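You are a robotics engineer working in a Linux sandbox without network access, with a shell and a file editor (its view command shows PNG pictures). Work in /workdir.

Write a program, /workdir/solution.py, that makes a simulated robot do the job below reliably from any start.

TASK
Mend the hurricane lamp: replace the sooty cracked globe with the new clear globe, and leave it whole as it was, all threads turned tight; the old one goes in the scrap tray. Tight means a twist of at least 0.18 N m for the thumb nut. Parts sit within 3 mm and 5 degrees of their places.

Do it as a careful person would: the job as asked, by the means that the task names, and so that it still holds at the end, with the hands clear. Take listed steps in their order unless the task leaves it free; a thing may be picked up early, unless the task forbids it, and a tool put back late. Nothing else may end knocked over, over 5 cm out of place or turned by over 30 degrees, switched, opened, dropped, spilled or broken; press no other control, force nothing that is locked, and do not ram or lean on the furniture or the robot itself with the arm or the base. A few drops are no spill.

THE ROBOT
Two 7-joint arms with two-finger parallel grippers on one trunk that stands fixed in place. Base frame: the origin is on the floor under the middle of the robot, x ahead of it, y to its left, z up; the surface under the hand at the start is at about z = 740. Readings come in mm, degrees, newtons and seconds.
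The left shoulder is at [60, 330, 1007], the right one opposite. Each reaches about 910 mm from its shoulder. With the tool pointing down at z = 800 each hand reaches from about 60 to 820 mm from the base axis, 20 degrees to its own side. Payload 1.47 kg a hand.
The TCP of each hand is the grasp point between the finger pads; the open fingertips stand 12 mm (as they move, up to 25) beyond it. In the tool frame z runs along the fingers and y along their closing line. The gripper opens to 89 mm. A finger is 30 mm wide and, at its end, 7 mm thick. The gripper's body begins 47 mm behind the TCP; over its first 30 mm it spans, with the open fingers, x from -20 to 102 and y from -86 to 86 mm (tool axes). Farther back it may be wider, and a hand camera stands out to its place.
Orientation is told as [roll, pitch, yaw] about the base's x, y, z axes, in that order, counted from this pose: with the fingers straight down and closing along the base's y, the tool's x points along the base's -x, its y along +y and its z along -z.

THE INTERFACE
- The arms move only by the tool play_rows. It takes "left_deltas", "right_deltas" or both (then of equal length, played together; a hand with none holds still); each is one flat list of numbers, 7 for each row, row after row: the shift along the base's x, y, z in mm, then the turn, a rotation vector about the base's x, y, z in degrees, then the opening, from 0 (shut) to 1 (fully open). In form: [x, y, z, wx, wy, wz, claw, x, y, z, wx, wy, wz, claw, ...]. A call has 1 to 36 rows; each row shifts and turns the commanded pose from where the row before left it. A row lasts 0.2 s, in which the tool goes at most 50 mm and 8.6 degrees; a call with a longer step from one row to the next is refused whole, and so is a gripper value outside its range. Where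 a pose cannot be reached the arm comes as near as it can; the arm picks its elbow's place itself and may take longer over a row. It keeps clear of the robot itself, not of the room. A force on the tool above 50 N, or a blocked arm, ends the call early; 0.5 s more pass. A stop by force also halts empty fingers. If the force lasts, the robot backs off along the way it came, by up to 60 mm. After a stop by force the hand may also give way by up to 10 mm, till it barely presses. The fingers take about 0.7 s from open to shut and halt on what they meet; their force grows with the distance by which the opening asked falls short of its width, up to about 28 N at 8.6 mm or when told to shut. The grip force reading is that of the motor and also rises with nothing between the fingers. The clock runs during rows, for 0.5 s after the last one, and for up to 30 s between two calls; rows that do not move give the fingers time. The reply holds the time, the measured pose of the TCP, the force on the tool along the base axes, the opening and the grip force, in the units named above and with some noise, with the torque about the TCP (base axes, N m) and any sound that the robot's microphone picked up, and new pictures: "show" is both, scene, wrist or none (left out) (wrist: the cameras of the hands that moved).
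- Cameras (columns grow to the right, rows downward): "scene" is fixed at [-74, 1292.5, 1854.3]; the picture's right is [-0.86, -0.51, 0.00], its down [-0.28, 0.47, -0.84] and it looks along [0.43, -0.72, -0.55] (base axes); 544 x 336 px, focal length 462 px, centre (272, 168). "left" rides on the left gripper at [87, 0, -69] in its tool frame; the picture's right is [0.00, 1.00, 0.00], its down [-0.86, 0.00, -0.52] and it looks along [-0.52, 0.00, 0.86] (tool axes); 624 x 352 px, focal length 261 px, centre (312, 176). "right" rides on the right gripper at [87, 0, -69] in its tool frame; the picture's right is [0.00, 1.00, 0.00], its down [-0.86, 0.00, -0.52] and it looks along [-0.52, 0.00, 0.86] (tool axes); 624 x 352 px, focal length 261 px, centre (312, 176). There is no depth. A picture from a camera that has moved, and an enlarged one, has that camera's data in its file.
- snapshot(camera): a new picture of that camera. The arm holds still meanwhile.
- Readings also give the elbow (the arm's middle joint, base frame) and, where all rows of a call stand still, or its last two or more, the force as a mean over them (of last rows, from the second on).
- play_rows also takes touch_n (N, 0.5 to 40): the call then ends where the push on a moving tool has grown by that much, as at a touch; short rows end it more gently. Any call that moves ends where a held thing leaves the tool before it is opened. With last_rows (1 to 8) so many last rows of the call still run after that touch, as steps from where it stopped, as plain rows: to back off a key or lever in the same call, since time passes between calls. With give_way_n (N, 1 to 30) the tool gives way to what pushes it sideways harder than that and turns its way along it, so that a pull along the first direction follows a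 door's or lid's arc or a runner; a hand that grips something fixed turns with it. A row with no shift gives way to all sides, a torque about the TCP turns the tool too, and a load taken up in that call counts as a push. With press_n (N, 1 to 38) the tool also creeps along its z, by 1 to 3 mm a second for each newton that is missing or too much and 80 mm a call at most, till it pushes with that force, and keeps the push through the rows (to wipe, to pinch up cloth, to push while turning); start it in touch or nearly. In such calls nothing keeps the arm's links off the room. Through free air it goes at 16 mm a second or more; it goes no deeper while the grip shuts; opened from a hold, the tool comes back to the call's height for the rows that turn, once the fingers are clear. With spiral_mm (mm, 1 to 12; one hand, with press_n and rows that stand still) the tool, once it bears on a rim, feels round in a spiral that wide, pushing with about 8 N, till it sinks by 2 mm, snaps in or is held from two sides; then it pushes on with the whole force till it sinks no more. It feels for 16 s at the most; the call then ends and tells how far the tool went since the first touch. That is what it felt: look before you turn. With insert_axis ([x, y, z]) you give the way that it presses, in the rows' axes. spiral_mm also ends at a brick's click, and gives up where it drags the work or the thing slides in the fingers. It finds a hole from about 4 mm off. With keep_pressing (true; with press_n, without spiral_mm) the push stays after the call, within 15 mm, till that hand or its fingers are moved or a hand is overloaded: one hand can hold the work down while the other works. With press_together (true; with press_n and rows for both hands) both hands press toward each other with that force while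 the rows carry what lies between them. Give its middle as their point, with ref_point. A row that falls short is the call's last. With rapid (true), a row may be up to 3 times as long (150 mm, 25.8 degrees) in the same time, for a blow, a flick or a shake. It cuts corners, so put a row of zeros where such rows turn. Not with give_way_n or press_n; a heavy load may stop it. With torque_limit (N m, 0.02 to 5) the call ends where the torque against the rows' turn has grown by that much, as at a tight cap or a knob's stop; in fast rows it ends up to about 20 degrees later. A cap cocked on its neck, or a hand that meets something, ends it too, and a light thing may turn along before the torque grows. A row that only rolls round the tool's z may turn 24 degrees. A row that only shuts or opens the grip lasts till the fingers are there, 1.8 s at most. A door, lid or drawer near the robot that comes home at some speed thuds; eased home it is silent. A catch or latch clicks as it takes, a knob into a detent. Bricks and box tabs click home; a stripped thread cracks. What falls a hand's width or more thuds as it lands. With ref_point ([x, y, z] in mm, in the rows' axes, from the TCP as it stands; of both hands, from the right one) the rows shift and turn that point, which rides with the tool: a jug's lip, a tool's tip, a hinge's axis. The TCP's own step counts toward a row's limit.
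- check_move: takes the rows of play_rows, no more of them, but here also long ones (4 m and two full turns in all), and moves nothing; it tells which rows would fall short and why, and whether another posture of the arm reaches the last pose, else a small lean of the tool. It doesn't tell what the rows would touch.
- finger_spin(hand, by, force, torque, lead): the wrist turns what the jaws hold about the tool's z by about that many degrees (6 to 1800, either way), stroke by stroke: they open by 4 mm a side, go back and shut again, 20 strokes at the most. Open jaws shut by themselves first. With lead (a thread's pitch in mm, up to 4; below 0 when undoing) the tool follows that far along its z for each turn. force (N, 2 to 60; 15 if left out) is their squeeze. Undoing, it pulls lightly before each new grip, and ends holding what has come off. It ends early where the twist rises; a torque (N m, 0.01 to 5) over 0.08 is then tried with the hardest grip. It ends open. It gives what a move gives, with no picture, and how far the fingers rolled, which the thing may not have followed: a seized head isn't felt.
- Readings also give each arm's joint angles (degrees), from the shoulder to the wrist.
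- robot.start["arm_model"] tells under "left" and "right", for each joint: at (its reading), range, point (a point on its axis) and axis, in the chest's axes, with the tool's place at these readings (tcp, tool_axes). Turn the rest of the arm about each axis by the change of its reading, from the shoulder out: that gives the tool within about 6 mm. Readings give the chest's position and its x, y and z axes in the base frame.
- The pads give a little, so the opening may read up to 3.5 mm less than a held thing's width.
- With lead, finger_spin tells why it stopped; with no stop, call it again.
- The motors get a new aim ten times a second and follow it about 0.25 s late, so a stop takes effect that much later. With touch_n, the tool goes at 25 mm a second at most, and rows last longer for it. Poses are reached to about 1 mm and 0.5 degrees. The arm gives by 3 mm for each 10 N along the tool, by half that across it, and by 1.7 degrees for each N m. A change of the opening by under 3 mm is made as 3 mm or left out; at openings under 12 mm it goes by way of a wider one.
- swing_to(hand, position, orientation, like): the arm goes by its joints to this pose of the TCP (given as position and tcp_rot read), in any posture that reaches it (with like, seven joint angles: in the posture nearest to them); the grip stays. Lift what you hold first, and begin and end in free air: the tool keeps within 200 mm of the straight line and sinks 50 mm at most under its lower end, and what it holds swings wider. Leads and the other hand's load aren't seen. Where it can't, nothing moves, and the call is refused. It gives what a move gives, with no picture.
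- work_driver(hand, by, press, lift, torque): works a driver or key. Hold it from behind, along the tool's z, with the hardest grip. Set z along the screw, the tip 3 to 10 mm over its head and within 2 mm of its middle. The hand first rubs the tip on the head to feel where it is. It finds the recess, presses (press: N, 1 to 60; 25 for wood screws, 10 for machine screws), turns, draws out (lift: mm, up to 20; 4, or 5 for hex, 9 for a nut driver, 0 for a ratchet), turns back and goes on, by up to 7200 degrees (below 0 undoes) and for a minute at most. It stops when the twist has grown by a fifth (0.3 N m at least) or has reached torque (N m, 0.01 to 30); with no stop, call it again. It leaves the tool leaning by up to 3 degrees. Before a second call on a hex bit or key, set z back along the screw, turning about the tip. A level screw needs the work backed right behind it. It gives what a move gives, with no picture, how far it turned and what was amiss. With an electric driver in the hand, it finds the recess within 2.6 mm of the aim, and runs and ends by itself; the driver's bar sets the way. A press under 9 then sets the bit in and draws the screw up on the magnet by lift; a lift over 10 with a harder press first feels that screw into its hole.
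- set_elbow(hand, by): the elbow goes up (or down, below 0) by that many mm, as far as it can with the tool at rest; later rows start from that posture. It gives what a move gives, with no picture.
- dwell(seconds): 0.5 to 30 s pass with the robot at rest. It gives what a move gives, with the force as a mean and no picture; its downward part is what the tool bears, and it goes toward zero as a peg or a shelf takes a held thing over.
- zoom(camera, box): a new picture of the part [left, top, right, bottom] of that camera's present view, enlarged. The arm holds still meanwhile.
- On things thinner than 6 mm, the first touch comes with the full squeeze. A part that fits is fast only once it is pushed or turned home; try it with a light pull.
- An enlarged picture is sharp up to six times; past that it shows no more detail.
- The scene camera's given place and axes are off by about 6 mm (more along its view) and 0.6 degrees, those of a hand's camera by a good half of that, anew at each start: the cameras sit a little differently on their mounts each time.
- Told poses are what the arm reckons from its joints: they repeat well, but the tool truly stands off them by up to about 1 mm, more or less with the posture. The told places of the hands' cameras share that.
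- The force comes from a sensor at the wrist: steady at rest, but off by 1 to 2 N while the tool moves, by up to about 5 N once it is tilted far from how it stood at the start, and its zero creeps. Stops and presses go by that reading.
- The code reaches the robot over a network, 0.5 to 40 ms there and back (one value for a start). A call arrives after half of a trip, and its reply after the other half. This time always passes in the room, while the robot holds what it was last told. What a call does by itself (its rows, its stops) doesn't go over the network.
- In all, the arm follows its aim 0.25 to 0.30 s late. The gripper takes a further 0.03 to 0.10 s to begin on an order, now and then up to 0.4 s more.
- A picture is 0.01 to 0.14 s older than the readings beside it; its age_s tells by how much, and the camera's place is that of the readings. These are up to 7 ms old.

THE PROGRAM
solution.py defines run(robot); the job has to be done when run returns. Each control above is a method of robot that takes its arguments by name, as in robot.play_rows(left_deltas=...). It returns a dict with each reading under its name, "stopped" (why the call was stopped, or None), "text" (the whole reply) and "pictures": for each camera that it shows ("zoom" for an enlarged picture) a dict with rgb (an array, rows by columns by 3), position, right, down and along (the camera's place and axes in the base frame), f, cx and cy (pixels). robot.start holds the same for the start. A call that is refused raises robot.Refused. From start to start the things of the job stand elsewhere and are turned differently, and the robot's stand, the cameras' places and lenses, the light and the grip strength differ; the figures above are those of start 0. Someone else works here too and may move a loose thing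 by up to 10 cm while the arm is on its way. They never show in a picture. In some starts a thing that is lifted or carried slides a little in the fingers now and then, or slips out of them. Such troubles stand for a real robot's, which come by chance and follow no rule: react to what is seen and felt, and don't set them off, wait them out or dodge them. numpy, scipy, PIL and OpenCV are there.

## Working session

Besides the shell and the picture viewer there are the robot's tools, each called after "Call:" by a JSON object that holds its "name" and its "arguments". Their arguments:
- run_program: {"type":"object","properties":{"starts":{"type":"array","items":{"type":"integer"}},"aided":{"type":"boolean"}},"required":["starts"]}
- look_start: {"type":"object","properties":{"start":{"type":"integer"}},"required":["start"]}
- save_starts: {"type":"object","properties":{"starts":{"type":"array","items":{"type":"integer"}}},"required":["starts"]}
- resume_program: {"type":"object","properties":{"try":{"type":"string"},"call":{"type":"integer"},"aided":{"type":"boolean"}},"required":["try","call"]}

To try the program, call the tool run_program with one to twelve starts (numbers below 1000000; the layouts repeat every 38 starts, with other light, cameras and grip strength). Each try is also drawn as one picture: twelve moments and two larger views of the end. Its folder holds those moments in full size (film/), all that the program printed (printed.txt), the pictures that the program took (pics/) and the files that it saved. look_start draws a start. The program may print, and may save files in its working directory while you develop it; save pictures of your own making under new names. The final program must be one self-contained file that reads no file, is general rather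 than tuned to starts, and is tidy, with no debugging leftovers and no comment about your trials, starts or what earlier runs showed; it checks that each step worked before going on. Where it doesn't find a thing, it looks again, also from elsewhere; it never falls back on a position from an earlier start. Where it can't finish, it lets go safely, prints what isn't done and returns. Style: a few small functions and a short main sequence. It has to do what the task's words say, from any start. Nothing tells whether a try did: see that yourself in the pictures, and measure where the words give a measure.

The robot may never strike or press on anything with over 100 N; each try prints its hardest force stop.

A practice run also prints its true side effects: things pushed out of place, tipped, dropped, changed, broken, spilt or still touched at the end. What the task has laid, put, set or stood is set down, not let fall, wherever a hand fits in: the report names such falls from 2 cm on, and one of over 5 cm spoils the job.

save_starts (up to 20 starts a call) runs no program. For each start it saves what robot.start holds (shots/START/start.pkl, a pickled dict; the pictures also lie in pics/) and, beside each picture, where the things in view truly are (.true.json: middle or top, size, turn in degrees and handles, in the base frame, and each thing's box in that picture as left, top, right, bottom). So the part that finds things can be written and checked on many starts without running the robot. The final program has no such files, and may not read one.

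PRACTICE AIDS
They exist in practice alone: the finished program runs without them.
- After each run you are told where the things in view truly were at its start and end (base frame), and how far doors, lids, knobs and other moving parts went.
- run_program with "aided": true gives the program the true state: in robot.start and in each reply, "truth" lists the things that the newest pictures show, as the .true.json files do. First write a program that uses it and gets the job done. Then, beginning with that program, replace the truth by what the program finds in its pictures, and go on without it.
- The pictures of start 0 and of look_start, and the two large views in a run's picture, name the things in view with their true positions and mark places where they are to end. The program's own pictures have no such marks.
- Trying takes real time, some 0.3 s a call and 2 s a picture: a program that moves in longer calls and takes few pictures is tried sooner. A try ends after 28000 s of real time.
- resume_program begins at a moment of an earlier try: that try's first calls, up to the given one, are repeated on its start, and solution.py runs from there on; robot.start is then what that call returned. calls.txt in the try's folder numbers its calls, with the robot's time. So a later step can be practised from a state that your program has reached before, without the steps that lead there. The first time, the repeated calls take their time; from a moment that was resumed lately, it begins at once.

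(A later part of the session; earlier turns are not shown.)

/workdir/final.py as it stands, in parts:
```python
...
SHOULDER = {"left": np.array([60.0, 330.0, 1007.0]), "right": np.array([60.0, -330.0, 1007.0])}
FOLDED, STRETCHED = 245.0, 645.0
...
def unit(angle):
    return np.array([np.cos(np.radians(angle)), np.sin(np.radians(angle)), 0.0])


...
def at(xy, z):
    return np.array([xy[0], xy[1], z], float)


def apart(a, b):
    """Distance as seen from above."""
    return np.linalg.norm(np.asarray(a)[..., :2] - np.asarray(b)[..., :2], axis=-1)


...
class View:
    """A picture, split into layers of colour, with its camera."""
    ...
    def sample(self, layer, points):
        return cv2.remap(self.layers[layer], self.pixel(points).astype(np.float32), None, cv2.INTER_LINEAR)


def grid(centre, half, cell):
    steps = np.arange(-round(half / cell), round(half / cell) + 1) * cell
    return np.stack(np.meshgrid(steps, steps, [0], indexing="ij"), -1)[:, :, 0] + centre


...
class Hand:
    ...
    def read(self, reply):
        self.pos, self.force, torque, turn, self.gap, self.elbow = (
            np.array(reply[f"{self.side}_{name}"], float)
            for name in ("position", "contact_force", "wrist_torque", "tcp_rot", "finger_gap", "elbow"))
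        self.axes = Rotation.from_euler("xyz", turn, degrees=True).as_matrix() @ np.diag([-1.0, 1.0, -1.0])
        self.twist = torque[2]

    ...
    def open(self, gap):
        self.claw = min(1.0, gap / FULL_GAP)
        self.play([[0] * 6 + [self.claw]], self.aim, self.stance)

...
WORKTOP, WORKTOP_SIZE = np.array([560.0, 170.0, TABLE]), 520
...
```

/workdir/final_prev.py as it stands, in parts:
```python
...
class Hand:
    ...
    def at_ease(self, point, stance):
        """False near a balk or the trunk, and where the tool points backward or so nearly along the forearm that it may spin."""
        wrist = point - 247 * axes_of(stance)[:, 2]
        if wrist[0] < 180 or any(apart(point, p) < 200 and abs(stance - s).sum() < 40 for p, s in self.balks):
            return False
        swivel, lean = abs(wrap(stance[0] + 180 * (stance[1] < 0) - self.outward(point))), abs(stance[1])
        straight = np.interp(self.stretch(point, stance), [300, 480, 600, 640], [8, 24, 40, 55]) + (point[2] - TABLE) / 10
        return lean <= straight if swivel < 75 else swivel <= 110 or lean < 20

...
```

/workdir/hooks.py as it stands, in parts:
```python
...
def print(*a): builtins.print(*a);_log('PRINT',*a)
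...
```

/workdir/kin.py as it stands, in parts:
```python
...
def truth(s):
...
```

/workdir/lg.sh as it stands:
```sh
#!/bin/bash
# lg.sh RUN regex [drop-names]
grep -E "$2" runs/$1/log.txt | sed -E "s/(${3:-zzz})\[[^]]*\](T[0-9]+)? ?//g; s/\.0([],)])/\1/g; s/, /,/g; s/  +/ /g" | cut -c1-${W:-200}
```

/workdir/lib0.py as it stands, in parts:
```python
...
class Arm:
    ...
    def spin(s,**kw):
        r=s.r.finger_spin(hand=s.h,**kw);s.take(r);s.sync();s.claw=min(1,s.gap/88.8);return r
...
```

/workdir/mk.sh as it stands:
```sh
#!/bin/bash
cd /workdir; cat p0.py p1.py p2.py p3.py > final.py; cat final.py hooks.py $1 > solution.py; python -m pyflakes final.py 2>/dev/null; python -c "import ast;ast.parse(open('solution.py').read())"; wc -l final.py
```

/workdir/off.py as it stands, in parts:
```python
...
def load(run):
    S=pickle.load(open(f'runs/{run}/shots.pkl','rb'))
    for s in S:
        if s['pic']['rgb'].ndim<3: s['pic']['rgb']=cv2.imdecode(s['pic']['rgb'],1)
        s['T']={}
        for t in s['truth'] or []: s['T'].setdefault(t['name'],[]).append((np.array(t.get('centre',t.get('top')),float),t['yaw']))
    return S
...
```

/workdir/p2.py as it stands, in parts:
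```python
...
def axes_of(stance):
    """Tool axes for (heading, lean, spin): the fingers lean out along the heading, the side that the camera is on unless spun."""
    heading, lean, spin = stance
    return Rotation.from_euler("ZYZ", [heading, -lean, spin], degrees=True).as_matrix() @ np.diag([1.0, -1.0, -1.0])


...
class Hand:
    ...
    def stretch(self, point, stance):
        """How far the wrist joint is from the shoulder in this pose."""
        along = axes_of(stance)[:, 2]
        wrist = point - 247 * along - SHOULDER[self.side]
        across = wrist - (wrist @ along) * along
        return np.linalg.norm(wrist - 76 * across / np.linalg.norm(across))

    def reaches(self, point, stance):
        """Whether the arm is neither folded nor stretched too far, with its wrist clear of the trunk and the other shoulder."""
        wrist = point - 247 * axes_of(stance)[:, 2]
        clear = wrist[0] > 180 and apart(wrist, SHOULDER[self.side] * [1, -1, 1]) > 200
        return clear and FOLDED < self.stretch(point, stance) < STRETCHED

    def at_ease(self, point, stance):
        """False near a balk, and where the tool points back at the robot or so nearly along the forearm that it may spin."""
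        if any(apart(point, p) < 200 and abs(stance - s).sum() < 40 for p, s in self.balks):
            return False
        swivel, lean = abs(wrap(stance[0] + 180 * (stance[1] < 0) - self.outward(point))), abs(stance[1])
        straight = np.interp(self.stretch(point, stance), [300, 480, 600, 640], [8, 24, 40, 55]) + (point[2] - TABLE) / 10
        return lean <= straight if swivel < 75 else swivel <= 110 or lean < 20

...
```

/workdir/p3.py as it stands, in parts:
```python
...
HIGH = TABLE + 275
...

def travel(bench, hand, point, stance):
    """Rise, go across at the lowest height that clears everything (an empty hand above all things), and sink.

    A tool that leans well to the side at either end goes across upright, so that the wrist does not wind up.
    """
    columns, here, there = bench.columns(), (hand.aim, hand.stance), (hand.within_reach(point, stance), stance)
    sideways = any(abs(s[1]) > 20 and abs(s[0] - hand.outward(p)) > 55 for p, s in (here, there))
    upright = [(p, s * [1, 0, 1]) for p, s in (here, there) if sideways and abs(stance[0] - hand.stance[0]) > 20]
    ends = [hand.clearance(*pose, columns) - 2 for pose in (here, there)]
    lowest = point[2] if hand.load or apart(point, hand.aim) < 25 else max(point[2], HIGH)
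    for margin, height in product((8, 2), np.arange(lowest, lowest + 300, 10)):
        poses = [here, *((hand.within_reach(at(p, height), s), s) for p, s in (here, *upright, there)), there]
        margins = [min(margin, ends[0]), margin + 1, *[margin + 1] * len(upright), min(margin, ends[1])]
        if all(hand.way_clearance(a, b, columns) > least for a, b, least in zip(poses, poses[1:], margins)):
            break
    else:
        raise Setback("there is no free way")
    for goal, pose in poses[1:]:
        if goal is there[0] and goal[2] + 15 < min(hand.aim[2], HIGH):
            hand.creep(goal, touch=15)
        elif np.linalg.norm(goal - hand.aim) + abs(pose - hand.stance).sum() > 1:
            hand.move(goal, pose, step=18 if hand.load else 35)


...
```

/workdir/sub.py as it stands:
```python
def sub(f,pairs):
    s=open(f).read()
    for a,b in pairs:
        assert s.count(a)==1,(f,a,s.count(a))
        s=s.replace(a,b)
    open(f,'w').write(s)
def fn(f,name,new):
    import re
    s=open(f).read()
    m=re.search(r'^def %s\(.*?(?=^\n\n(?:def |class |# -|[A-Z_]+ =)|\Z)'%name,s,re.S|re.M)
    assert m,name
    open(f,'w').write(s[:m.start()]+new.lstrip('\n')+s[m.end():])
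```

```bash
cd /workdir; python - <<'E'
import json,glob,collections
c=collections.Counter()
for s in range(38):
    names={}
    for f in glob.glob(f'shots/{s}/**/*.true.json',recursive=True):
        d=json.load(open(f))
        L=d if isinstance(d,list) else d.get('things',d)
        for t in L: names[t['name']]=t
    c.update(names.keys())
    if s==0: print(json.dumps(list(names.values())[0])[:400])
print(c)
E
cat kin.py | head -40; cat mock.py; cat t9.py
```

```text
{"name": "lamp tank", "centre": [490.0, 167.0, 831.0], "size": [154.0, 128.0, 182.0], "yaw": -62.0, "tilt": 0, "foot_top_z": [740.0, 922.0], "box": [181, 117, 283, 227]}
Counter({'lamp tank': 38, 'clear globe': 38, 'lamp crown': 38, 'thumb nut': 38, 'sooty cracked globe': 38, 'scrap tray': 38, 'perch ring': 2})
import numpy as np, pickle, json
from scipy.spatial.transform import Rotation as Rot
R0=np.diag([-1.,1,-1])
def fk(m,q):
    R=np.eye(3);t=np.zeros(3);P=[];A=[]
    for p,a,q0,qi in zip(m['point'],m['axis'],m['at'],q):
        p=np.array(p);a=np.array(a)/np.linalg.norm(a)
        P.append(R@p+t);A.append(R@a)
        Ri=Rot.from_rotvec(a*np.radians(qi-q0)).as_matrix()
        t=t+R@(p-Ri@p);R=R@Ri
    return R@np.array(m['tcp'])+t, R@np.array(m['tool_axes']).T, np.array(P),np.array(A)
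def truth(s):
    th={}
    for c in ['scene','left','right']:
        for t in json.load(open(f'shots/{s}/pics/000_{c}.true.json'))['things']:
            th[(t['name'],tuple(t.get('centre',t.get('top'))))]=t
    o={'nuts':[]}
    for (n,c),t in th.items():
        if n=='thumb nut': o['nuts'].append(np.array(c))
        else: o[n]=(np.array(c),t['yaw'])
    return o
if __name__=='__main__':
    d=pickle.load(open('shots/0/start.pkl','rb'))
    for h in ['left','right']:
        p,R,P,A=fk(d['arm_model'][h],[0]*7)
        print(h,p.round(1),R.round(2),P.round(1),A.round(2),sep='\n')
    L=np.array([60,330]);Rr=np.array([60,-330])
    for s in range(38):
        o=truth(s); d=pickle.load(open(f'shots/{s}/start.pkl','rb'))
        f=lambda c:'%3d/%3d'%(np.linalg.norm(c[:2]-L),np.linalg.norm(c[:2]-Rr))
        la=o['lamp tank'][0]
        print(s,'lamp',f(la),'nuts',*[f(n) for n in o['nuts']],'globe',f(o['clear globe'][0]),'tray',f(o['scrap tray'][0]),'d_lg %d d_lt %d d_gt %d'%tuple(np.linalg.norm((a-b)[:2]) for a,b in [(la,o['clear globe'][0]),(la,o['scrap tray'][0]),(o['clear globe'][0],o['scrap tray'][0])]),np.round(d['left_joint angles']).astype(int),np.round(d['right_joint angles']).astype(int))
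import sys,pickle,traceback
from multiprocessing import Pool
from kin import truth
SRC=open('final.py').read()
def go(job):
    s,seed=job
    G={};exec(SRC,G);np=G['np'];at=G['at'];apart=G['apart'];Hand=G['Hand'];UP=G['UP'];Setback=G['Setback']
    rng=np.random.default_rng(seed*100+s);notes=[]
    class R: start=pickle.load(open(f'shots/{s}/start.pkl','rb'))
    t=truth(s);L,ly=t['lamp tank'];N=t['clear globe'][0];TR=t['scrap tray'][0];L,N,TR=(at(p,740) for p in(L,N,TR))
    edge=min(TR[1]-90,N[1]-60,-200);far=max(TR[0]+90,L[0]+120,N[0]+60)
    def ok(L,N,TR): return apart(L,N)>135 and apart(L,TR)>165 and apart(N,TR)>125 and L[0]>360 and N[0]>330 and TR[0]>360 and max(L[0]+70,N[0]+40,TR[0]+70)<far+30 and min(L[1]-70,N[1]-40,TR[1]-70)>edge-10 and L[1]<fy-80
    fy=max(400,L[1]+200)
    what=''
    if seed:
        for _ in range(500):
            k=rng.choice([0,1,1,1,2]);d=G['unit'](rng.uniform(0,360))*rng.uniform(50,100);P=[L,N,TR];P[k]=P[k]+d
            if ok(*P):
                L,N,TR=P;what='LNT'[k]
                if k==0: ly+=rng.uniform(-60,60)
                break
    def play(self,rows,point,stance,**k):
        st=self.stretch(point,stance)
        if not 235<st<655: notes.append('reach %s %d %s'%(self.side,round(st,-1),'/'.join(x.name for x in traceback.extract_stack()[-5:-2])))
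        sw=stance[0]-self.outward(point)
        if abs(sw)>172: notes.append('swivel %d %s'%(sw,where[-1]))
        self.aim=self.pos=np.array(point,float);self.stance=np.array(stance,float);self.axes=self.aim_axes=G['axes_of'](stance);self.gap=self.claw*88.8 if self.claw else self.gap
        self.elbow=(self.pos-247*self.axes[:,2]+G['SHOULDER'][self.side])/2+130*UP
        return True
    Hand.play=play;Hand.swing=lambda self,p,s,wrist=None:play(self,[],np.array(p,float),np.array(s,float))
    state={'tilt':0,'yaw':0}
    def tip_nut(b,n,st,lean,f=G['tip_nut']): f(b,n,st,lean);state['tilt']-=90;state['yaw']=st[0]+180
    G['tip_nut']=tip_nut
    class V:
        origin=np.zeros(3)
        def hide(self,p): pass
        def sample(self,layer,p):
            if layer=='light' and state['tilt']==180 and apart(p[0,0],b.nuts[0].foot)<12: return np.arange(100.)-40
            if layer!='bare': return np.ones(p.shape[:2],np.float32)
            return ((p[...,0]>290)&(p[...,0]<far+20)&(p[...,1]>edge)&((p[...,1]<fy)|(p[...,0]<470))&(apart(p,L)>70)&(apart(p,N)>40)&(apart(p,TR)>85)).astype(np.float32)
    Hand.look=lambda self:V();Hand.zoom=lambda self,*a:V()
    def grasp(self,part): self.gap=part.width-1;self.claw=0
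    Hand.grasp=grasp
    def lower(self,point,tries=3): self.move(point);return 0
    Hand.lower=lower
    def find(self,views,centre,half):
        yaw=b.crown.yaw if self is G['CROWN'] else b.lamp.yaw
        if self is G['NUT'] and state['tilt']==90 and apart(b.nuts[0].foot,centre)<10: return centre,yaw,0.5
        if self is G['NUT_ON_EDGE']: yaw=state['yaw']
        return np.array(centre,float),yaw,1.0
    G['Shape'].find=find;G['fit_circle']=lambda v,l,c,r,edge=1:(c,r);G['stud_tip']=lambda v,g:at(g,922)
    G['sight_crown']=lambda h:setattr(h.load,'yaw',h.stance[0]+h.load_yaw)
    G['holds_fast']=lambda h:where[-1]=='start_nut'
    def turn_nut(h,nut,angle,**k):
        h.roll(angle);nut.undone+=angle/360
        if nut.undone<0: nut.undone=0;h.twist=1;return False
        return True
    G['turn_nut']=turn_nut
    def regrip(bench,nut,sw,f=G['regrip']): f(bench,nut,sw);bench.left.gap=24
    G['regrip']=regrip
    b=G['Bench'](R);where=['start']
    G['park'](b,b.right);b.place_lamp(L,ly);b.new.foot=N;b.tray.foot=TR;b.views=[V()];b.left.swing((420,20,1200),(0,15,0))
    def calibrate(b):
        h,centre=b.left,b.lamp.foot;near=min((b.post(n) for n in b.nuts),key=lambda p:apart(p,G['SHOULDER']['left']));so=G['wrap'](b.lamp.yaw+90-h.outward(centre),180);h.open(40)
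        for p,hh,sw in[(centre,330,so),(centre,275,so),(near,275,125),(near,240,125),(near,240,0),(near,240,-125),(near,275,-125)]: G['travel'](b,h,at(p,740+hh),h.facing(p,sw))
    def drop(b):
        if not seed: return
        n=b.nuts[0];cols=b.columns(n)
        for _ in range(500):
            p=n.foot+G['unit'](rng.uniform(0,360))*rng.uniform(0,220)
            if min(apart(cols,p)-cols[:,2])>14 and p[0]>305 and p[0]<far and edge+15<p[1]<fy: n.foot=p;state.update(tilt=rng.choice([0,90,180]),yaw=rng.uniform(0,360));notes.append('') if 0 else 0;break
    steps=[(calibrate,),(G['loosen_nuts'],),*((G['remove_nut'],n) for n in b.nuts),(G['remove_crown'],),(G['scrap_old_globe'],),(G['fit_new_globe'],),(G['fit_crown'],),(drop,),*((G['start_nut'],n) for n in b.nuts),*((G['tighten_nut'],n) for n in b.nuts),(G['finish'],)]
    for f,*a in steps:
        where.append(f.__name__)
        try: f(b,*a)
        except Setback as e:
            notes.append('FAIL %s: %s [%s]'%(f.__name__,e,'/'.join(x.name for x in traceback.extract_tb(e.__traceback__)[2:])));
            if f.__name__=='start_nut': notes.append('nut %s'%np.round(a[0].foot[:2]))
            break
    return s,seed,what,np.round(L[:2]),round(ly),np.round(N[:2]),np.round(TR[:2]),sorted(set(notes))
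if __name__=='__main__':
    seeds=eval(sys.argv[1]);lay=eval(sys.argv[2]) if len(sys.argv)>2 else range(38)
    import os;os.environ['OMP_NUM_THREADS']='1'
    res=Pool().map(go,[(s,k) for k in seeds for s in lay],1)
    bad=[r for r in res if r[-1]]
    for r in bad: print(*r)
    print(len(bad),'of',len(res),'with notes;',sum(any('FAIL' in n for n in r[-1]) for r in res),'fail')
import sys,pickle
from kin import truth
exec(open('final.py').read().replace('range(-12, 61, 4), hands','range(-12, 61, 8), hands').replace('for foot in (part.foot, target)]','for foot in (part.foot,)]*2'))
rng=np.random.default_rng(0);from collections import Counter
C=Counter();bad=[]
def ok(b,g):
    try: h,st,_=plan_carry(b,[b.left,b.right],g,g.foot);return '%s%d'%(h.side[0],st[1])
    except Setback: return None
def push(b,g):
    try: h,p,st,w=plan_push(b,g);return '%s%d'%(h.side[0],st[1]),round(apart(g.foot+.8*w,b.lamp.foot))
    except Setback: return None
for s in range(0,38,2):
    class R: start=pickle.load(open(f'shots/{s}/start.pkl','rb'))
    t=truth(s);L,ly=t['lamp tank'];b=Bench(R);b.place_lamp(L,ly)
    b.new.foot=at(t['clear globe'][0],740);b.tray.foot=at(t['scrap tray'][0],740);b.tray.yaw=t['scrap tray'][1]
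    if sys.argv[1]=='nut':
      g=b.nuts[0];g.fitted=False
      for r in (78,95,110):
        a=rng.uniform(0,360);g.foot=at(L,740)+unit(a)*r;g.take_form(g.forms[0])
        c=b.columns(g);d=min((apart(c,k)-c[:,2]-k[2])[c[:,3]<750].min() for k in g.columns())
        if d<0: continue
        if ok(b,g): C[r,'grip']+=1;continue
        o=push(b,g);C[r,'drag' if o else 'none']+=1
        bad.append((r,round(wrap(a-ly,180)),round(wrap(a)),o))
    else:
      for p in b.parts: p.fitted=False;p.foot=at((300,600),740)
      b.new.foot=at(t['clear globe'][0],740);g=b.old;n=0
      while n<6:
        g.take_form(g.forms[1]);g.foot=at(L,740)+unit(rng.uniform(0,360))*rng.uniform(80,230);g.yaw=rng.uniform(0,360)
        c=b.columns(g);d=min((apart(c,k)-c[:,2]-k[2]).min() for k in g.columns())
        if d<-4 or d>2 or g.foot[0]<320 or g.foot[0]>max(L[0]+110,b.tray.foot[0]+60): continue
        n+=1
        if fallen_grip(b,g)[0]: C['grip']+=1
        else:
            o=push(b,g);C['drag' if o else 'none']+=1;bad.append((round(apart(g.foot,L)),o))
print(sorted(C.items()));print(sorted(bad,key=str))
```

```bash
cd /workdir; cat off.py | head -40; cat > t10.py <<'E'
import glob,pickle,re,os,cv2,sys
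from kin import truth
exec(open('final.py').read())
done={}
tiles=[]
for r in sorted(glob.glob('runs/0[3-6]*'))[::-1]:
    s=int(r.split('start')[1]);lay=s%38
    if lay in done or not os.path.exists(r+'/shots.pkl'): continue
    SH=pickle.load(open(r+'/shots.pkl','rb'))
    if len(SH)<4 or 'survey' not in SH[0]['tag']: continue
    vs=[]
    for sh in SH[:4]:
        p=dict(sh['pic']);p['rgb']=cv2.imdecode(p['rgb'],1);vs.append(View(p,sh['gain'],sh['mount']))
    done[lay]=1
    t=truth(lay);L,ly=t['lamp tank'];N=t['clear globe'][0];TR=t['scrap tray'][0]
    pts=grid(WORKTOP,WORKTOP_SIZE,4)
    bare=np.max([v.sample('bare',pts)*v.sample('seen',pts) for v in vs],0)
    im=np.repeat((bare*120).astype(np.uint8)[...,None],3,2).copy()
    f=lambda p:(int((p[1]-WORKTOP[1]+WORKTOP_SIZE)/4),int((p[0]-WORKTOP[0]+WORKTOP_SIZE)/4))
    g=min([at(L,740)+118*unit(ly+a) for a in(90,-90)],key=lambda p:apart(p,N))
    cv2.line(im,f(N),f(g),(0,0,255),1);cv2.circle(im,f(g),10,(0,255,255),1);cv2.circle(im,f(L),16,(255,100,0),1);cv2.circle(im,f(TR),19,(255,255,255),1)
    im=im[50:220,20:240][::-1,::-1].copy();cv2.putText(im,str(lay),(2,14),0,.5,(0,255,0));tiles.append((lay,im))
tiles=[i for _,i in sorted(tiles,key=lambda x:x[0])]
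while len(tiles)%7: tiles.append(tiles[0]*0)
cv2.imwrite('v/a.png',np.vstack([np.hstack(tiles[i:i+7]) for i in range(0,len(tiles),7)]))
E
python t10.py
```

```text
import pickle,glob,sys,time
exec(open('p0.py').read()+open('p1.py').read()+open('p2.py').read()+open('p3.py').read())
from sv import view
def load(run):
    S=pickle.load(open(f'runs/{run}/shots.pkl','rb'))
    for s in S:
        if s['pic']['rgb'].ndim<3: s['pic']['rgb']=cv2.imdecode(s['pic']['rgb'],1)
        s['T']={}
        for t in s['truth'] or []: s['T'].setdefault(t['name'],[]).append((np.array(t.get('centre',t.get('top')),float),t['yaw']))
    return S
def V(s):
    h=Hand.__new__(Hand);h.gap,h.pos,h.axes,h.gain,h.mount=s['gap'],s['pos'],s['axes'],s.get('gain',np.ones(3)),s.get('mount',np.zeros(6))
    return h.view(s['pic'])
if __name__=='__main__':
    ims=[]
    for a in sys.argv[3:]:
        if 'start' in a: S=load(a);r=a
        else: ims.append((S[int(a)]['pic']['rgb'],r[4:]+' '+a+' '+S[int(a)]['tag']))
    view(ims,cols=int(sys.argv[1]),sc=float(sys.argv[2]))
```

View /workdir/v/a.png

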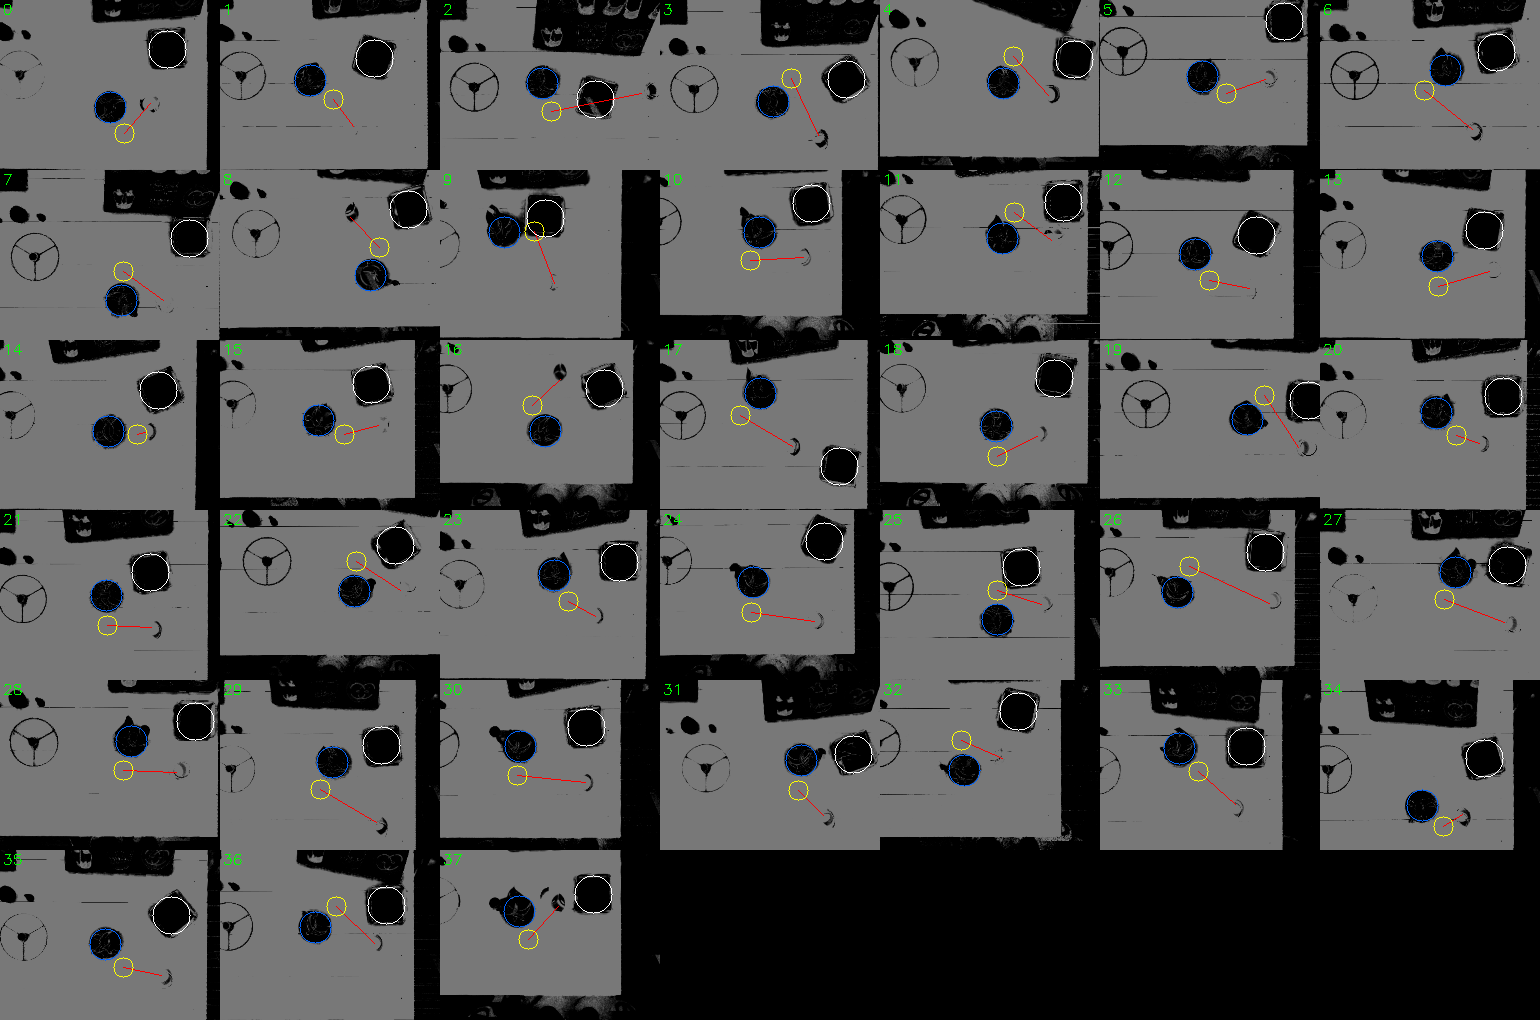

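```bash
cd /workdir; python - <<'E'
from sub import *
sub('p2.py',[('''        """Whether the arm is neither folded nor stretched too far, with its wrist clear of the trunk and the other shoulder."""
        wrist = point - 247 * axes_of(stance)[:, 2]
        clear = wrist[0] > 180 and apart(wrist, SHOULDER[self.side] * [1, -1, 1]) > 200
        return clear and FOLDED < self.stretch(point, stance) < STRETCHED
''','''        """Whether the arm is neither folded nor stretched too far, with its wrist clear of the other shoulder."""
        wrist = point - 247 * axes_of(stance)[:, 2]
        return apart(wrist, SHOULDER[self.side] * [1, -1, 1]) > 200 and FOLDED < self.stretch(point, stance) < STRETCHED
'''),
('''        """False near a balk, and where the tool points back at the robot or so nearly along the forearm that it may spin."""
        if any(apart(point, p) < 200 and abs(stance - s).sum() < 40 for p, s in self.balks):
''','''        """False near a balk or the trunk, and where the tool points backward or so nearly along the forearm that it may spin."""
        wrist = point - 247 * axes_of(stance)[:, 2]
        if wrist[0] < 180 or any(apart(point, p) < 200 and abs(stance - s).sum() < 40 for p, s in self.balks):
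''')])
sub('p3.py',[('''def travel(bench, hand, point, stance):
    """Rise, go across at the lowest height that clears everything (an empty hand above all things), and sink.

    A tool that leans well to the side at either end goes across upright, so that the wrist does not wind up.
''','''def travel(bench, hand, point, stance):
    """Go across at the lowest height that clears everything: an empty hand above all things, glass close over the table.

    A tool that leans well to the side at either end goes across upright, so that the wrist does not wind up.
'''),
('''    lowest = point[2] if hand.load or apart(point, hand.aim) < 25 else max(point[2], HIGH)
    for margin, height in product((8, 2), np.arange(lowest, lowest + 300, 10)):
''','''    lowest = point[2] if hand.load or apart(point, hand.aim) < 25 else max(point[2], HIGH)
    if hand.load in (bench.old, bench.new):
        lowest = min(lowest, hand.aim[2])
    for margin, height in product((8, 2), np.arange(lowest, point[2] + 300, 10) if hand.load else np.arange(lowest, lowest + 300, 10)):
''')])
sub('p3.py',[('''np.arange(lowest, point[2] + 300, 10) if hand.load else np.arange(lowest, lowest + 300, 10)''','np.arange(lowest, lowest + 300, 10)')])
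E
./mk.sh; OMP_NUM_THREADS=1 timeout 550 python mock.py '[0]'; W=200 ./lg.sh 060_start159 'PRINT|!|place_lamp' | head -5;  W=230 ./lg.sh 060_start150 'PRINT|!|STOP|grasp R' | head; cat runs/060_start152/printed.txt;  W=230 ./lg.sh 060_start152 'PRINT|!|STOP|grasp R|place_lamp|> (remove|tighten|start|fit|scrap|loosen)' | head -40
```

```text
1447 final.py
0 of 38 with notes; 0 fail
 14.4 place_lamp [401,122,740] 85.5 -> None
 34.0 place_lamp [398.62,122.6] 86.1 -> None
 51.9 place_lamp [398.62,122.6,740] 85.5 -> None
 51.9 place_lamp [398.38,122.32,925] 86.1 -> None
 58.7 PRINT remove nut: the right hand cannot get at the lamp
 69.4 grasp R lamp -> None pos [555.4,175,828.1] F [-1.7,2.4,1.9] tw -0.47 gap 13.6 J [48,41,4,104,-143,45,-23]
 628.5 grasp R lamp -> None pos [560.2,166.7,830.1] F [-0.9,1.8,1.3] tw -0.34 gap 13.9 J [43,39,-2,100,134,31,32]
 766.6 grasp R lamp -> None pos [562.8,172.4,799.3] F [-1.7,2.1,1.7] tw -0.24 gap 13.9 J [86,58,-47,94,121,21,93]
 876.6 PRINT tighten nut: the robot refused: it found no way there; nothing moved
 924.6 grasp R lamp -> None pos [563.1,171,799.1] F [-2.5,2,2] tw -0.22 gap 13.9 J [42,48,-1,81,-146,-4,-35]
 987.4 PRINT The lamp is mended.
remove crown: the lamp is not where it was
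The lamp is mended.
 14.1 place_lamp [488,168.5,740] 117.0 -> None
 33.0 place_lamp [489.03,167.13] -62.7 -> None
 33.0 > remove_nut thumb nut
 33.0 > loosen_nuts 
 51.0 place_lamp [489.03,167.13,740] 117.0 -> None
 51.0 place_lamp [489.12,167.17,925] -62.9 -> None
 66.8 grasp R lamp -> None pos [451.3,224.7,830.2] F [2.2,1,-1.1] tw -0.07 gap 13.9 J [44,40,24,100,-101,49,-57]
 226.7 > remove_nut thumb nut
 226.7 > loosen_nuts 
 338.2 > remove_crown 
 343.7 PRINT remove crown: the lamp is not where it was
 363.5 place_lamp [501.5,183.5,740] 135.0 -> None
 363.5 > remove_crown 
 380.5 place_lamp [503,182,740] 135.0 -> None
 380.5 place_lamp [501.64,181.6,922] -44.3 -> None
 409.0 > scrap_old_globe 
 450.6 > fit_new_globe 
 455.9 place_lamp [501.64,181.6,740] 135.0 -> None
 455.9 place_lamp [501.14,181.52,922] -44.3 -> None
 492.8 place_lamp [502.64,181.52,740] 135.0 -> None
 492.8 place_lamp [501.17,181.39,922] -44.2 -> None
 492.8 > fit_crown 
 492.8 > remove_crown 
 515.8 place_lamp [502.67,181.39,740] 135.0 -> None
 515.8 place_lamp [501.15,181.28,922] -44.2 -> None
 529.6 place_lamp [501.15,181.28,740] 135.0 -> None
 529.6 place_lamp [501.16,181.58,922] -44.2 -> None
 529.6 > start_nut thumb nut
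 529.6 > remove_nut thumb nut
 581.8 > start_nut thumb nut
 581.8 > remove_nut thumb nut
 638.7 > tighten_nut thumb nut
 647.0 place_lamp [499.66,180.08,740] 135.0 -> None
 647.0 place_lamp [501.6,181.38,929.33] -45.1 -> None
 663.0 grasp R lamp -> None pos [447,224.4,879.7] F [1.7,1,-0.5] tw 0.03 gap 13.9 J [48,29,12,109,-131,33,-39]
 775.9 > tighten_nut thumb nut
 779.6 place_lamp [500.1,181.38,740] 135.0 -> None
 779.6 place_lamp [500.84,180.65,927.17] -45.7 -> None
 794.4 grasp R lamp -> None pos [551.2,122.5,877.7] F [-0.8,0.5,-1.1] tw -0.21 gap 13.7 J [5,47,27,92,72,59,49]
 911.6 place_lamp [500.84,182.15,740] 133.5 -> None
```

```bash
cd /workdir; cat > creep.py <<'E'
import glob,re,numpy as np,sys
out=[]
for r in sorted(glob.glob('runs/0*')):
    if int(r[5:8])<int(sys.argv[1]): continue
    try: T=open(r+'/log.txt').read()
    except: continue
    if 'is mended' not in T: continue
    P=[(float(m[1]),float(m[2]),float(m[3]),float(m[5])) for m in re.finditer(r'([\d.]+) +place_lamp \[([-\d.]+), ([-\d.]+)(, [\d.]+)?\] ([-\d.e]+)',T)]
    P=np.array(P)
    if P[0,0]>30: continue
    a=P[np.searchsorted(P[:,0],45)]
    d=np.hypot(*(P[-1,1:3]-a[1:3]));y=(P[-1,3]-a[3]+90)%180-90
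    out.append((round(y),round(d),r[5:]))
print(len(out));print(sorted(out)[:6],sorted(out)[-14:]);print(np.histogram([abs(o[0]) for o in out],[0,3,6,9,12,15,20,25,30,90])[0])
E
python creep.py 34;  W=230 ./lg.sh 060_start152 'roll|grasp|settle|holds' | awk '$1>110 && $1<340' | cut -c1-120 | head -70
```

```text
75
[(-12, 22, '060_start150'), (-9, 16, '034_start47'), (-8, 8, '036_start78'), (-7, 10, '059_start138'), (-7, 11, '034_start41'), (-7, 12, '040_start120')] [(1, 7, '034_start67'), (1, 8, '040_start141'), (2, 3, '038_start98'), (2, 6, '060_start145'), (2, 8, '060_start153'), (3, 2, '059_start137'), (3, 6, '038_start92'), (4, 7, '059_start146'), (4, 10, '049_start125'), (6, 5, '049_start129'), (6, 6, '038_start97'), (9, 9, '059_start147'), (13, 25, '036_start81'), (17, 19, '060_start152')]
[35 25 10  2  2  1  0  0  0]
 128.3 roll L -160.0 -> True pos [520,107.4,972.4] F [0.3,-0.2,-0.2] tw 0 gap 43.9 J [-15,10,44,107,-8,66,-155]
 131.5 settle L [519.34,107.47,954] -> None pos [518.8,107.9,954.2] F [0.3,0.1,-0.3] tw -0.01 gap 43.9 J [-15,11,44,109,
 134.0 grasp L thumb nut -> None pos [518.6,107.4,937.8] F [0,-0.7,-0.5] tw -0.02 gap 24.0 J [-14,12,43,111,-10,60,-153]
 137.4 roll L 320 0.589 -> True pos [518.6,106.9,938.5] F [0.1,-0.5,-0.6] tw -0.01 gap 24.0 J [14,9,12,111,-2,60,162]
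 141.8 roll L -320.0 -> True pos [519.4,107.5,937.6] F [0.3,0.2,-0.6] tw -0.01 gap 36.0 J [-13,12,41,111,-9,61,-154]
 144.8 settle L [519.34,107.47,939.22] -> None pos [520.3,107.7,938.6] F [0.2,-0.4,-0.7] tw -0.01 gap 36.0 J [-13,12,41,
 145.7 grasp L thumb nut -> None pos [520.5,106.7,938.8] F [1.6,-1.8,-0.5] tw -0.04 gap 23.6 J [-12,12,41,110,-9,61,-153
 149.1 roll L 320 0.589 -> True pos [520.1,107.6,939.8] F [-0.4,-0.3,1.7] tw -0.03 gap 23.6 J [15,9,11,110,-2,60,162]
 153.4 roll L -320.0 -> True pos [520.6,108.2,939.3] F [0,0.2,-0.7] tw -0.01 gap 35.5 J [-12,12,40,110,-9,61,-154]
 154.2 settle L [519.34,107.47,940.11] -> None pos [519.3,107.5,939.4] F [0.4,0,-0.7] tw -0.01 gap 35.5 J [-12,12,40,110
 155.3 grasp L thumb nut -> None pos [519.3,107.5,939.3] F [0.6,0.1,-0.8] tw 0.02 gap 24.4 J [-12,12,40,110,-9,61,-154]
 158.7 roll L 320 0.589 -> True pos [519.3,107.1,940.1] F [-0.6,-0.9,-0.6] tw -0.01 gap 24.0 J [15,9,11,110,-2,61,162]
 163.2 roll L -320.0 -> True pos [518.9,107.1,939.5] F [0,0.4,-0.4] tw -0.01 gap 35.5 J [-12,12,40,110,-8,61,-154]
 166.2 settle L [519.34,107.47,941] -> None pos [518.8,106.8,940.5] F [0.2,0,-0.8] tw 0 gap 35.5 J [-12,12,40,110,-8,61,
 167.1 grasp L thumb nut -> None pos [518.8,106.7,940.5] F [0.4,-0.4,-0.9] tw 0.01 gap 24.4 J [-12,12,40,110,-8,61,-154]
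 170.5 roll L 320 0.589 -> True pos [519.2,106.9,941] F [-0.2,-0.2,-0.7] tw -0.03 gap 24.0 J [15,9,11,110,-2,61,162]
 174.8 roll L -320.0 -> True pos [519.2,107.5,941] F [0.2,0.3,-0.6] tw -0.01 gap 35.5 J [-12,12,40,110,-8,61,-154]
 175.5 settle L [519.34,107.47,941.89] -> None pos [519.3,107.5,941] F [0.5,-0.2,-0.7] tw -0.01 gap 35.5 J [-12,12,40,11
 176.7 grasp L thumb nut -> None pos [519.3,107.1,941.1] F [0.9,-1.3,-0.5] tw 0.01 gap 24.4 J [-12,12,40,110,-8,61,-154]
 180.0 roll L 320 0.589 -> True pos [519.8,107,941.7] F [0.6,-0.4,1.3] tw -0.02 gap 24.0 J [16,9,11,110,-2,61,162]
 184.3 roll L -320.0 -> True pos [519.6,107.4,941.3] F [0.2,0,-0.7] tw -0.01 gap 35.5 J [-12,12,40,110,-8,61,-154]
 185.1 settle L [519.34,107.47,942.78] -> None pos [519.4,107.4,943] F [0.4,0,-0.6] tw -0.02 gap 35.5 J [-12,11,40,110,-
 186.0 grasp L thumb nut -> None pos [519.4,107.2,943] F [0.7,-0.3,-0.5] tw -0.02 gap 24.4 J [-12,11,40,110,-8,61,-154]
 189.4 roll L 320 0.589 -> True pos [518.6,107.6,944.1] F [-0.5,-0.5,2] tw -0.04 gap 23.6 J [15,9,11,110,-2,61,162]
 193.8 roll L -320.0 -> True pos [519,107.1,942.3] F [0.4,0,-0.6] tw 0 gap 36.0 J [-12,11,40,110,-8,61,-154]
 196.8 settle L [519.34,107.47,943.67] -> None pos [519.1,107.1,943.4] F [0.2,0.1,-0.6] tw -0.01 gap 36.0 J [-12,11,40,1
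 197.8 grasp L thumb nut -> None pos [519.1,107,943.4] F [0.4,-0.2,-0.4] tw 0.01 gap 24.4 J [-12,11,40,110,-8,61,-154]
 201.2 roll L 320 0.589 -> True pos [518.8,107.1,943.5] F [0.2,-0.2,-0.6] tw 0 gap 24.0 J [15,9,11,110,-2,61,162]
 202.7 holds_fast L -> False
 237.3 roll L -160.0 -> True pos [456.6,228.4,972.7] F [0.2,0.1,-0.4] tw 0 gap 43.6 J [27,-12,-12,128,-3,64,-158]
 240.5 settle L [454.02,227.36,954] -> None pos [454.8,227.6,954.3] F [0.2,0.2,-0.4] tw 0 gap 43.6 J [27,-11,-12,131,-2,
 243.0 grasp L thumb nut -> None pos [454.2,227.4,937.7] F [0.3,-1.5,0] tw -0.03 gap 25.2 J [27,-10,-12,132,-2,58,-158]
 246.4 roll L 320 0.589 -> True pos [454.4,228,938.7] F [-1.1,1.3,2.1] tw -0.04 gap 25.2 J [-1,-10,15,132,3,58,158]
 250.7 roll L -320.2 -> True pos [454.2,227.8,937.6] F [0.2,0,-0.1] tw -0.01 gap 36.0 J [24,-10,-9,133,-2,57,-158]
 252.2 settle L [454.02,227.36,939.22] -> None pos [454,227.2,939.5] F [0.5,0.1,-0.4] tw -0.01 gap 36.0 J [29,-10,-14,13
 253.1 grasp L thumb nut -> None pos [454,227.4,939.5] F [0.3,0.1,-0.5] tw -0.03 gap 24.8 J [29,-10,-14,133,-3,57,-157]
 256.5 roll L 320 0.589 -> True pos [452.5,227.5,940.3] F [-3,1.7,3.4] tw -0.04 gap 24.8 J [1,-10,13,132,3,58,158]
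 261.2 roll L -320.1 -> True pos [453.3,226.8,938.8] F [0,0.1,-0.4] tw -0.02 gap 35.5 J [26,-10,-11,133,-2,57,-158]
 264.2 settle L [454.02,227.36,940.11] -> None pos [453.4,226.8,939.9] F [0.2,0.3,-0.5] tw -0.02 gap 35.5 J [26,-10,-11,
 265.4 grasp L thumb nut -> None pos [453,227.2,939.9] F [0.1,-1.2,-0.9] tw -0.04 gap 24.0 J [26,-10,-11,133,-2,57,-158]
 268.7 roll L 320 0.589 -> True pos [453.6,227.6,940.4] F [-0.5,0.3,2.1] tw -0.01 gap 24.0 J [-2,-11,16,132,4,58,158]
 273.0 roll L -319.9 -> True pos [453.7,227.6,939.5] F [0,0.1,-0.7] tw -0.01 gap 36.0 J [24,-10,-9,132,-2,58,-158]
 276.0 settle L [454.02,227.36,941] -> None pos [455,226.9,941.2] F [0.2,0.2,-0.9] tw 0 gap 36.0 J [24,-10,-8,132,-2,58,
 277.2 grasp L thumb nut -> None pos [454.7,227.2,941.2] F [0.1,0.2,-0.7] tw 0 gap 23.6 J [23,-10,-8,132,-2,58,-158]
 280.5 roll L 320 0.589 -> True pos [454.8,228.2,941.9] F [1.8,0.8,2.2] tw -0.03 gap 23.6 J [0,-10,14,132,3,58,158]
 284.8 roll L -319.9 -> True pos [454.4,227.4,941.2] F [-0.2,-0.2,-0.5] tw 0 gap 36.0 J [25,-10,-10,132,-2,58,-158]
 287.8 settle L [454.02,227.36,941.89] -> None pos [454.5,227.5,942] F [0.3,-0.2,-0.4] tw -0.01 gap 36.0 J [25,-10,-10,1
 288.8 grasp L thumb nut -> None pos [454.7,228,941.6] F [0.1,2.4,0.6] tw 0 gap 24.0 J [25,-10,-10,132,-2,58,-158]
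 292.1 roll L 320 0.589 -> True pos [454.6,228.4,942.2] F [0.4,2,2.3] tw -0.03 gap 24.0 J [-2,-11,16,132,3,58,158]
 296.4 roll L -320.0 -> True pos [454.3,226.9,941.4] F [0.1,-0.1,-0.9] tw -0.01 gap 36.0 J [24,-10,-8,132,-2,58,-158]
 299.4 settle L [454.02,227.36,942.78] -> None pos [454.1,227.2,942] F [0.2,-0.3,-0.8] tw -0.01 gap 36.0 J [23,-10,-8,13
 300.4 grasp L thumb nut -> None pos [454.1,227.6,942] F [-0.2,0.9,-0.3] tw 0.01 gap 24.4 J [23,-10,-8,132,-2,58,-158]
 303.8 roll L 320 0.589 -> True pos [453.6,227.8,943.1] F [1.9,0.2,-0.4] tw -0.01 gap 24.0 J [0,-11,14,132,3,58,158]
 308.1 roll L -320.1 -> True pos [453.6,226.9,942.5] F [-0.1,0,-0.7] tw -0.01 gap 35.5 J [26,-10,-10,132,-2,58,-158]
 308.8 settle L [454.02,227.36,943.67] -> None pos [454,227.4,943.5] F [0.2,-0.1,-0.5] tw -0.02 gap 35.5 J [25,-11,-10,1
 310.0 grasp L thumb nut -> None pos [453.9,227.6,943.5] F [-0.4,1,-0.5] tw 0.01 gap 24.4 J [25,-11,-10,132,-2,58,-158]
 313.3 roll L 320 0.589 -> True pos [454.2,227.8,943.6] F [0.6,-0.1,2.3] tw -0.02 gap 24.0 J [-3,-11,16,132,4,58,158]
 314.9 holds_fast L -> False
```

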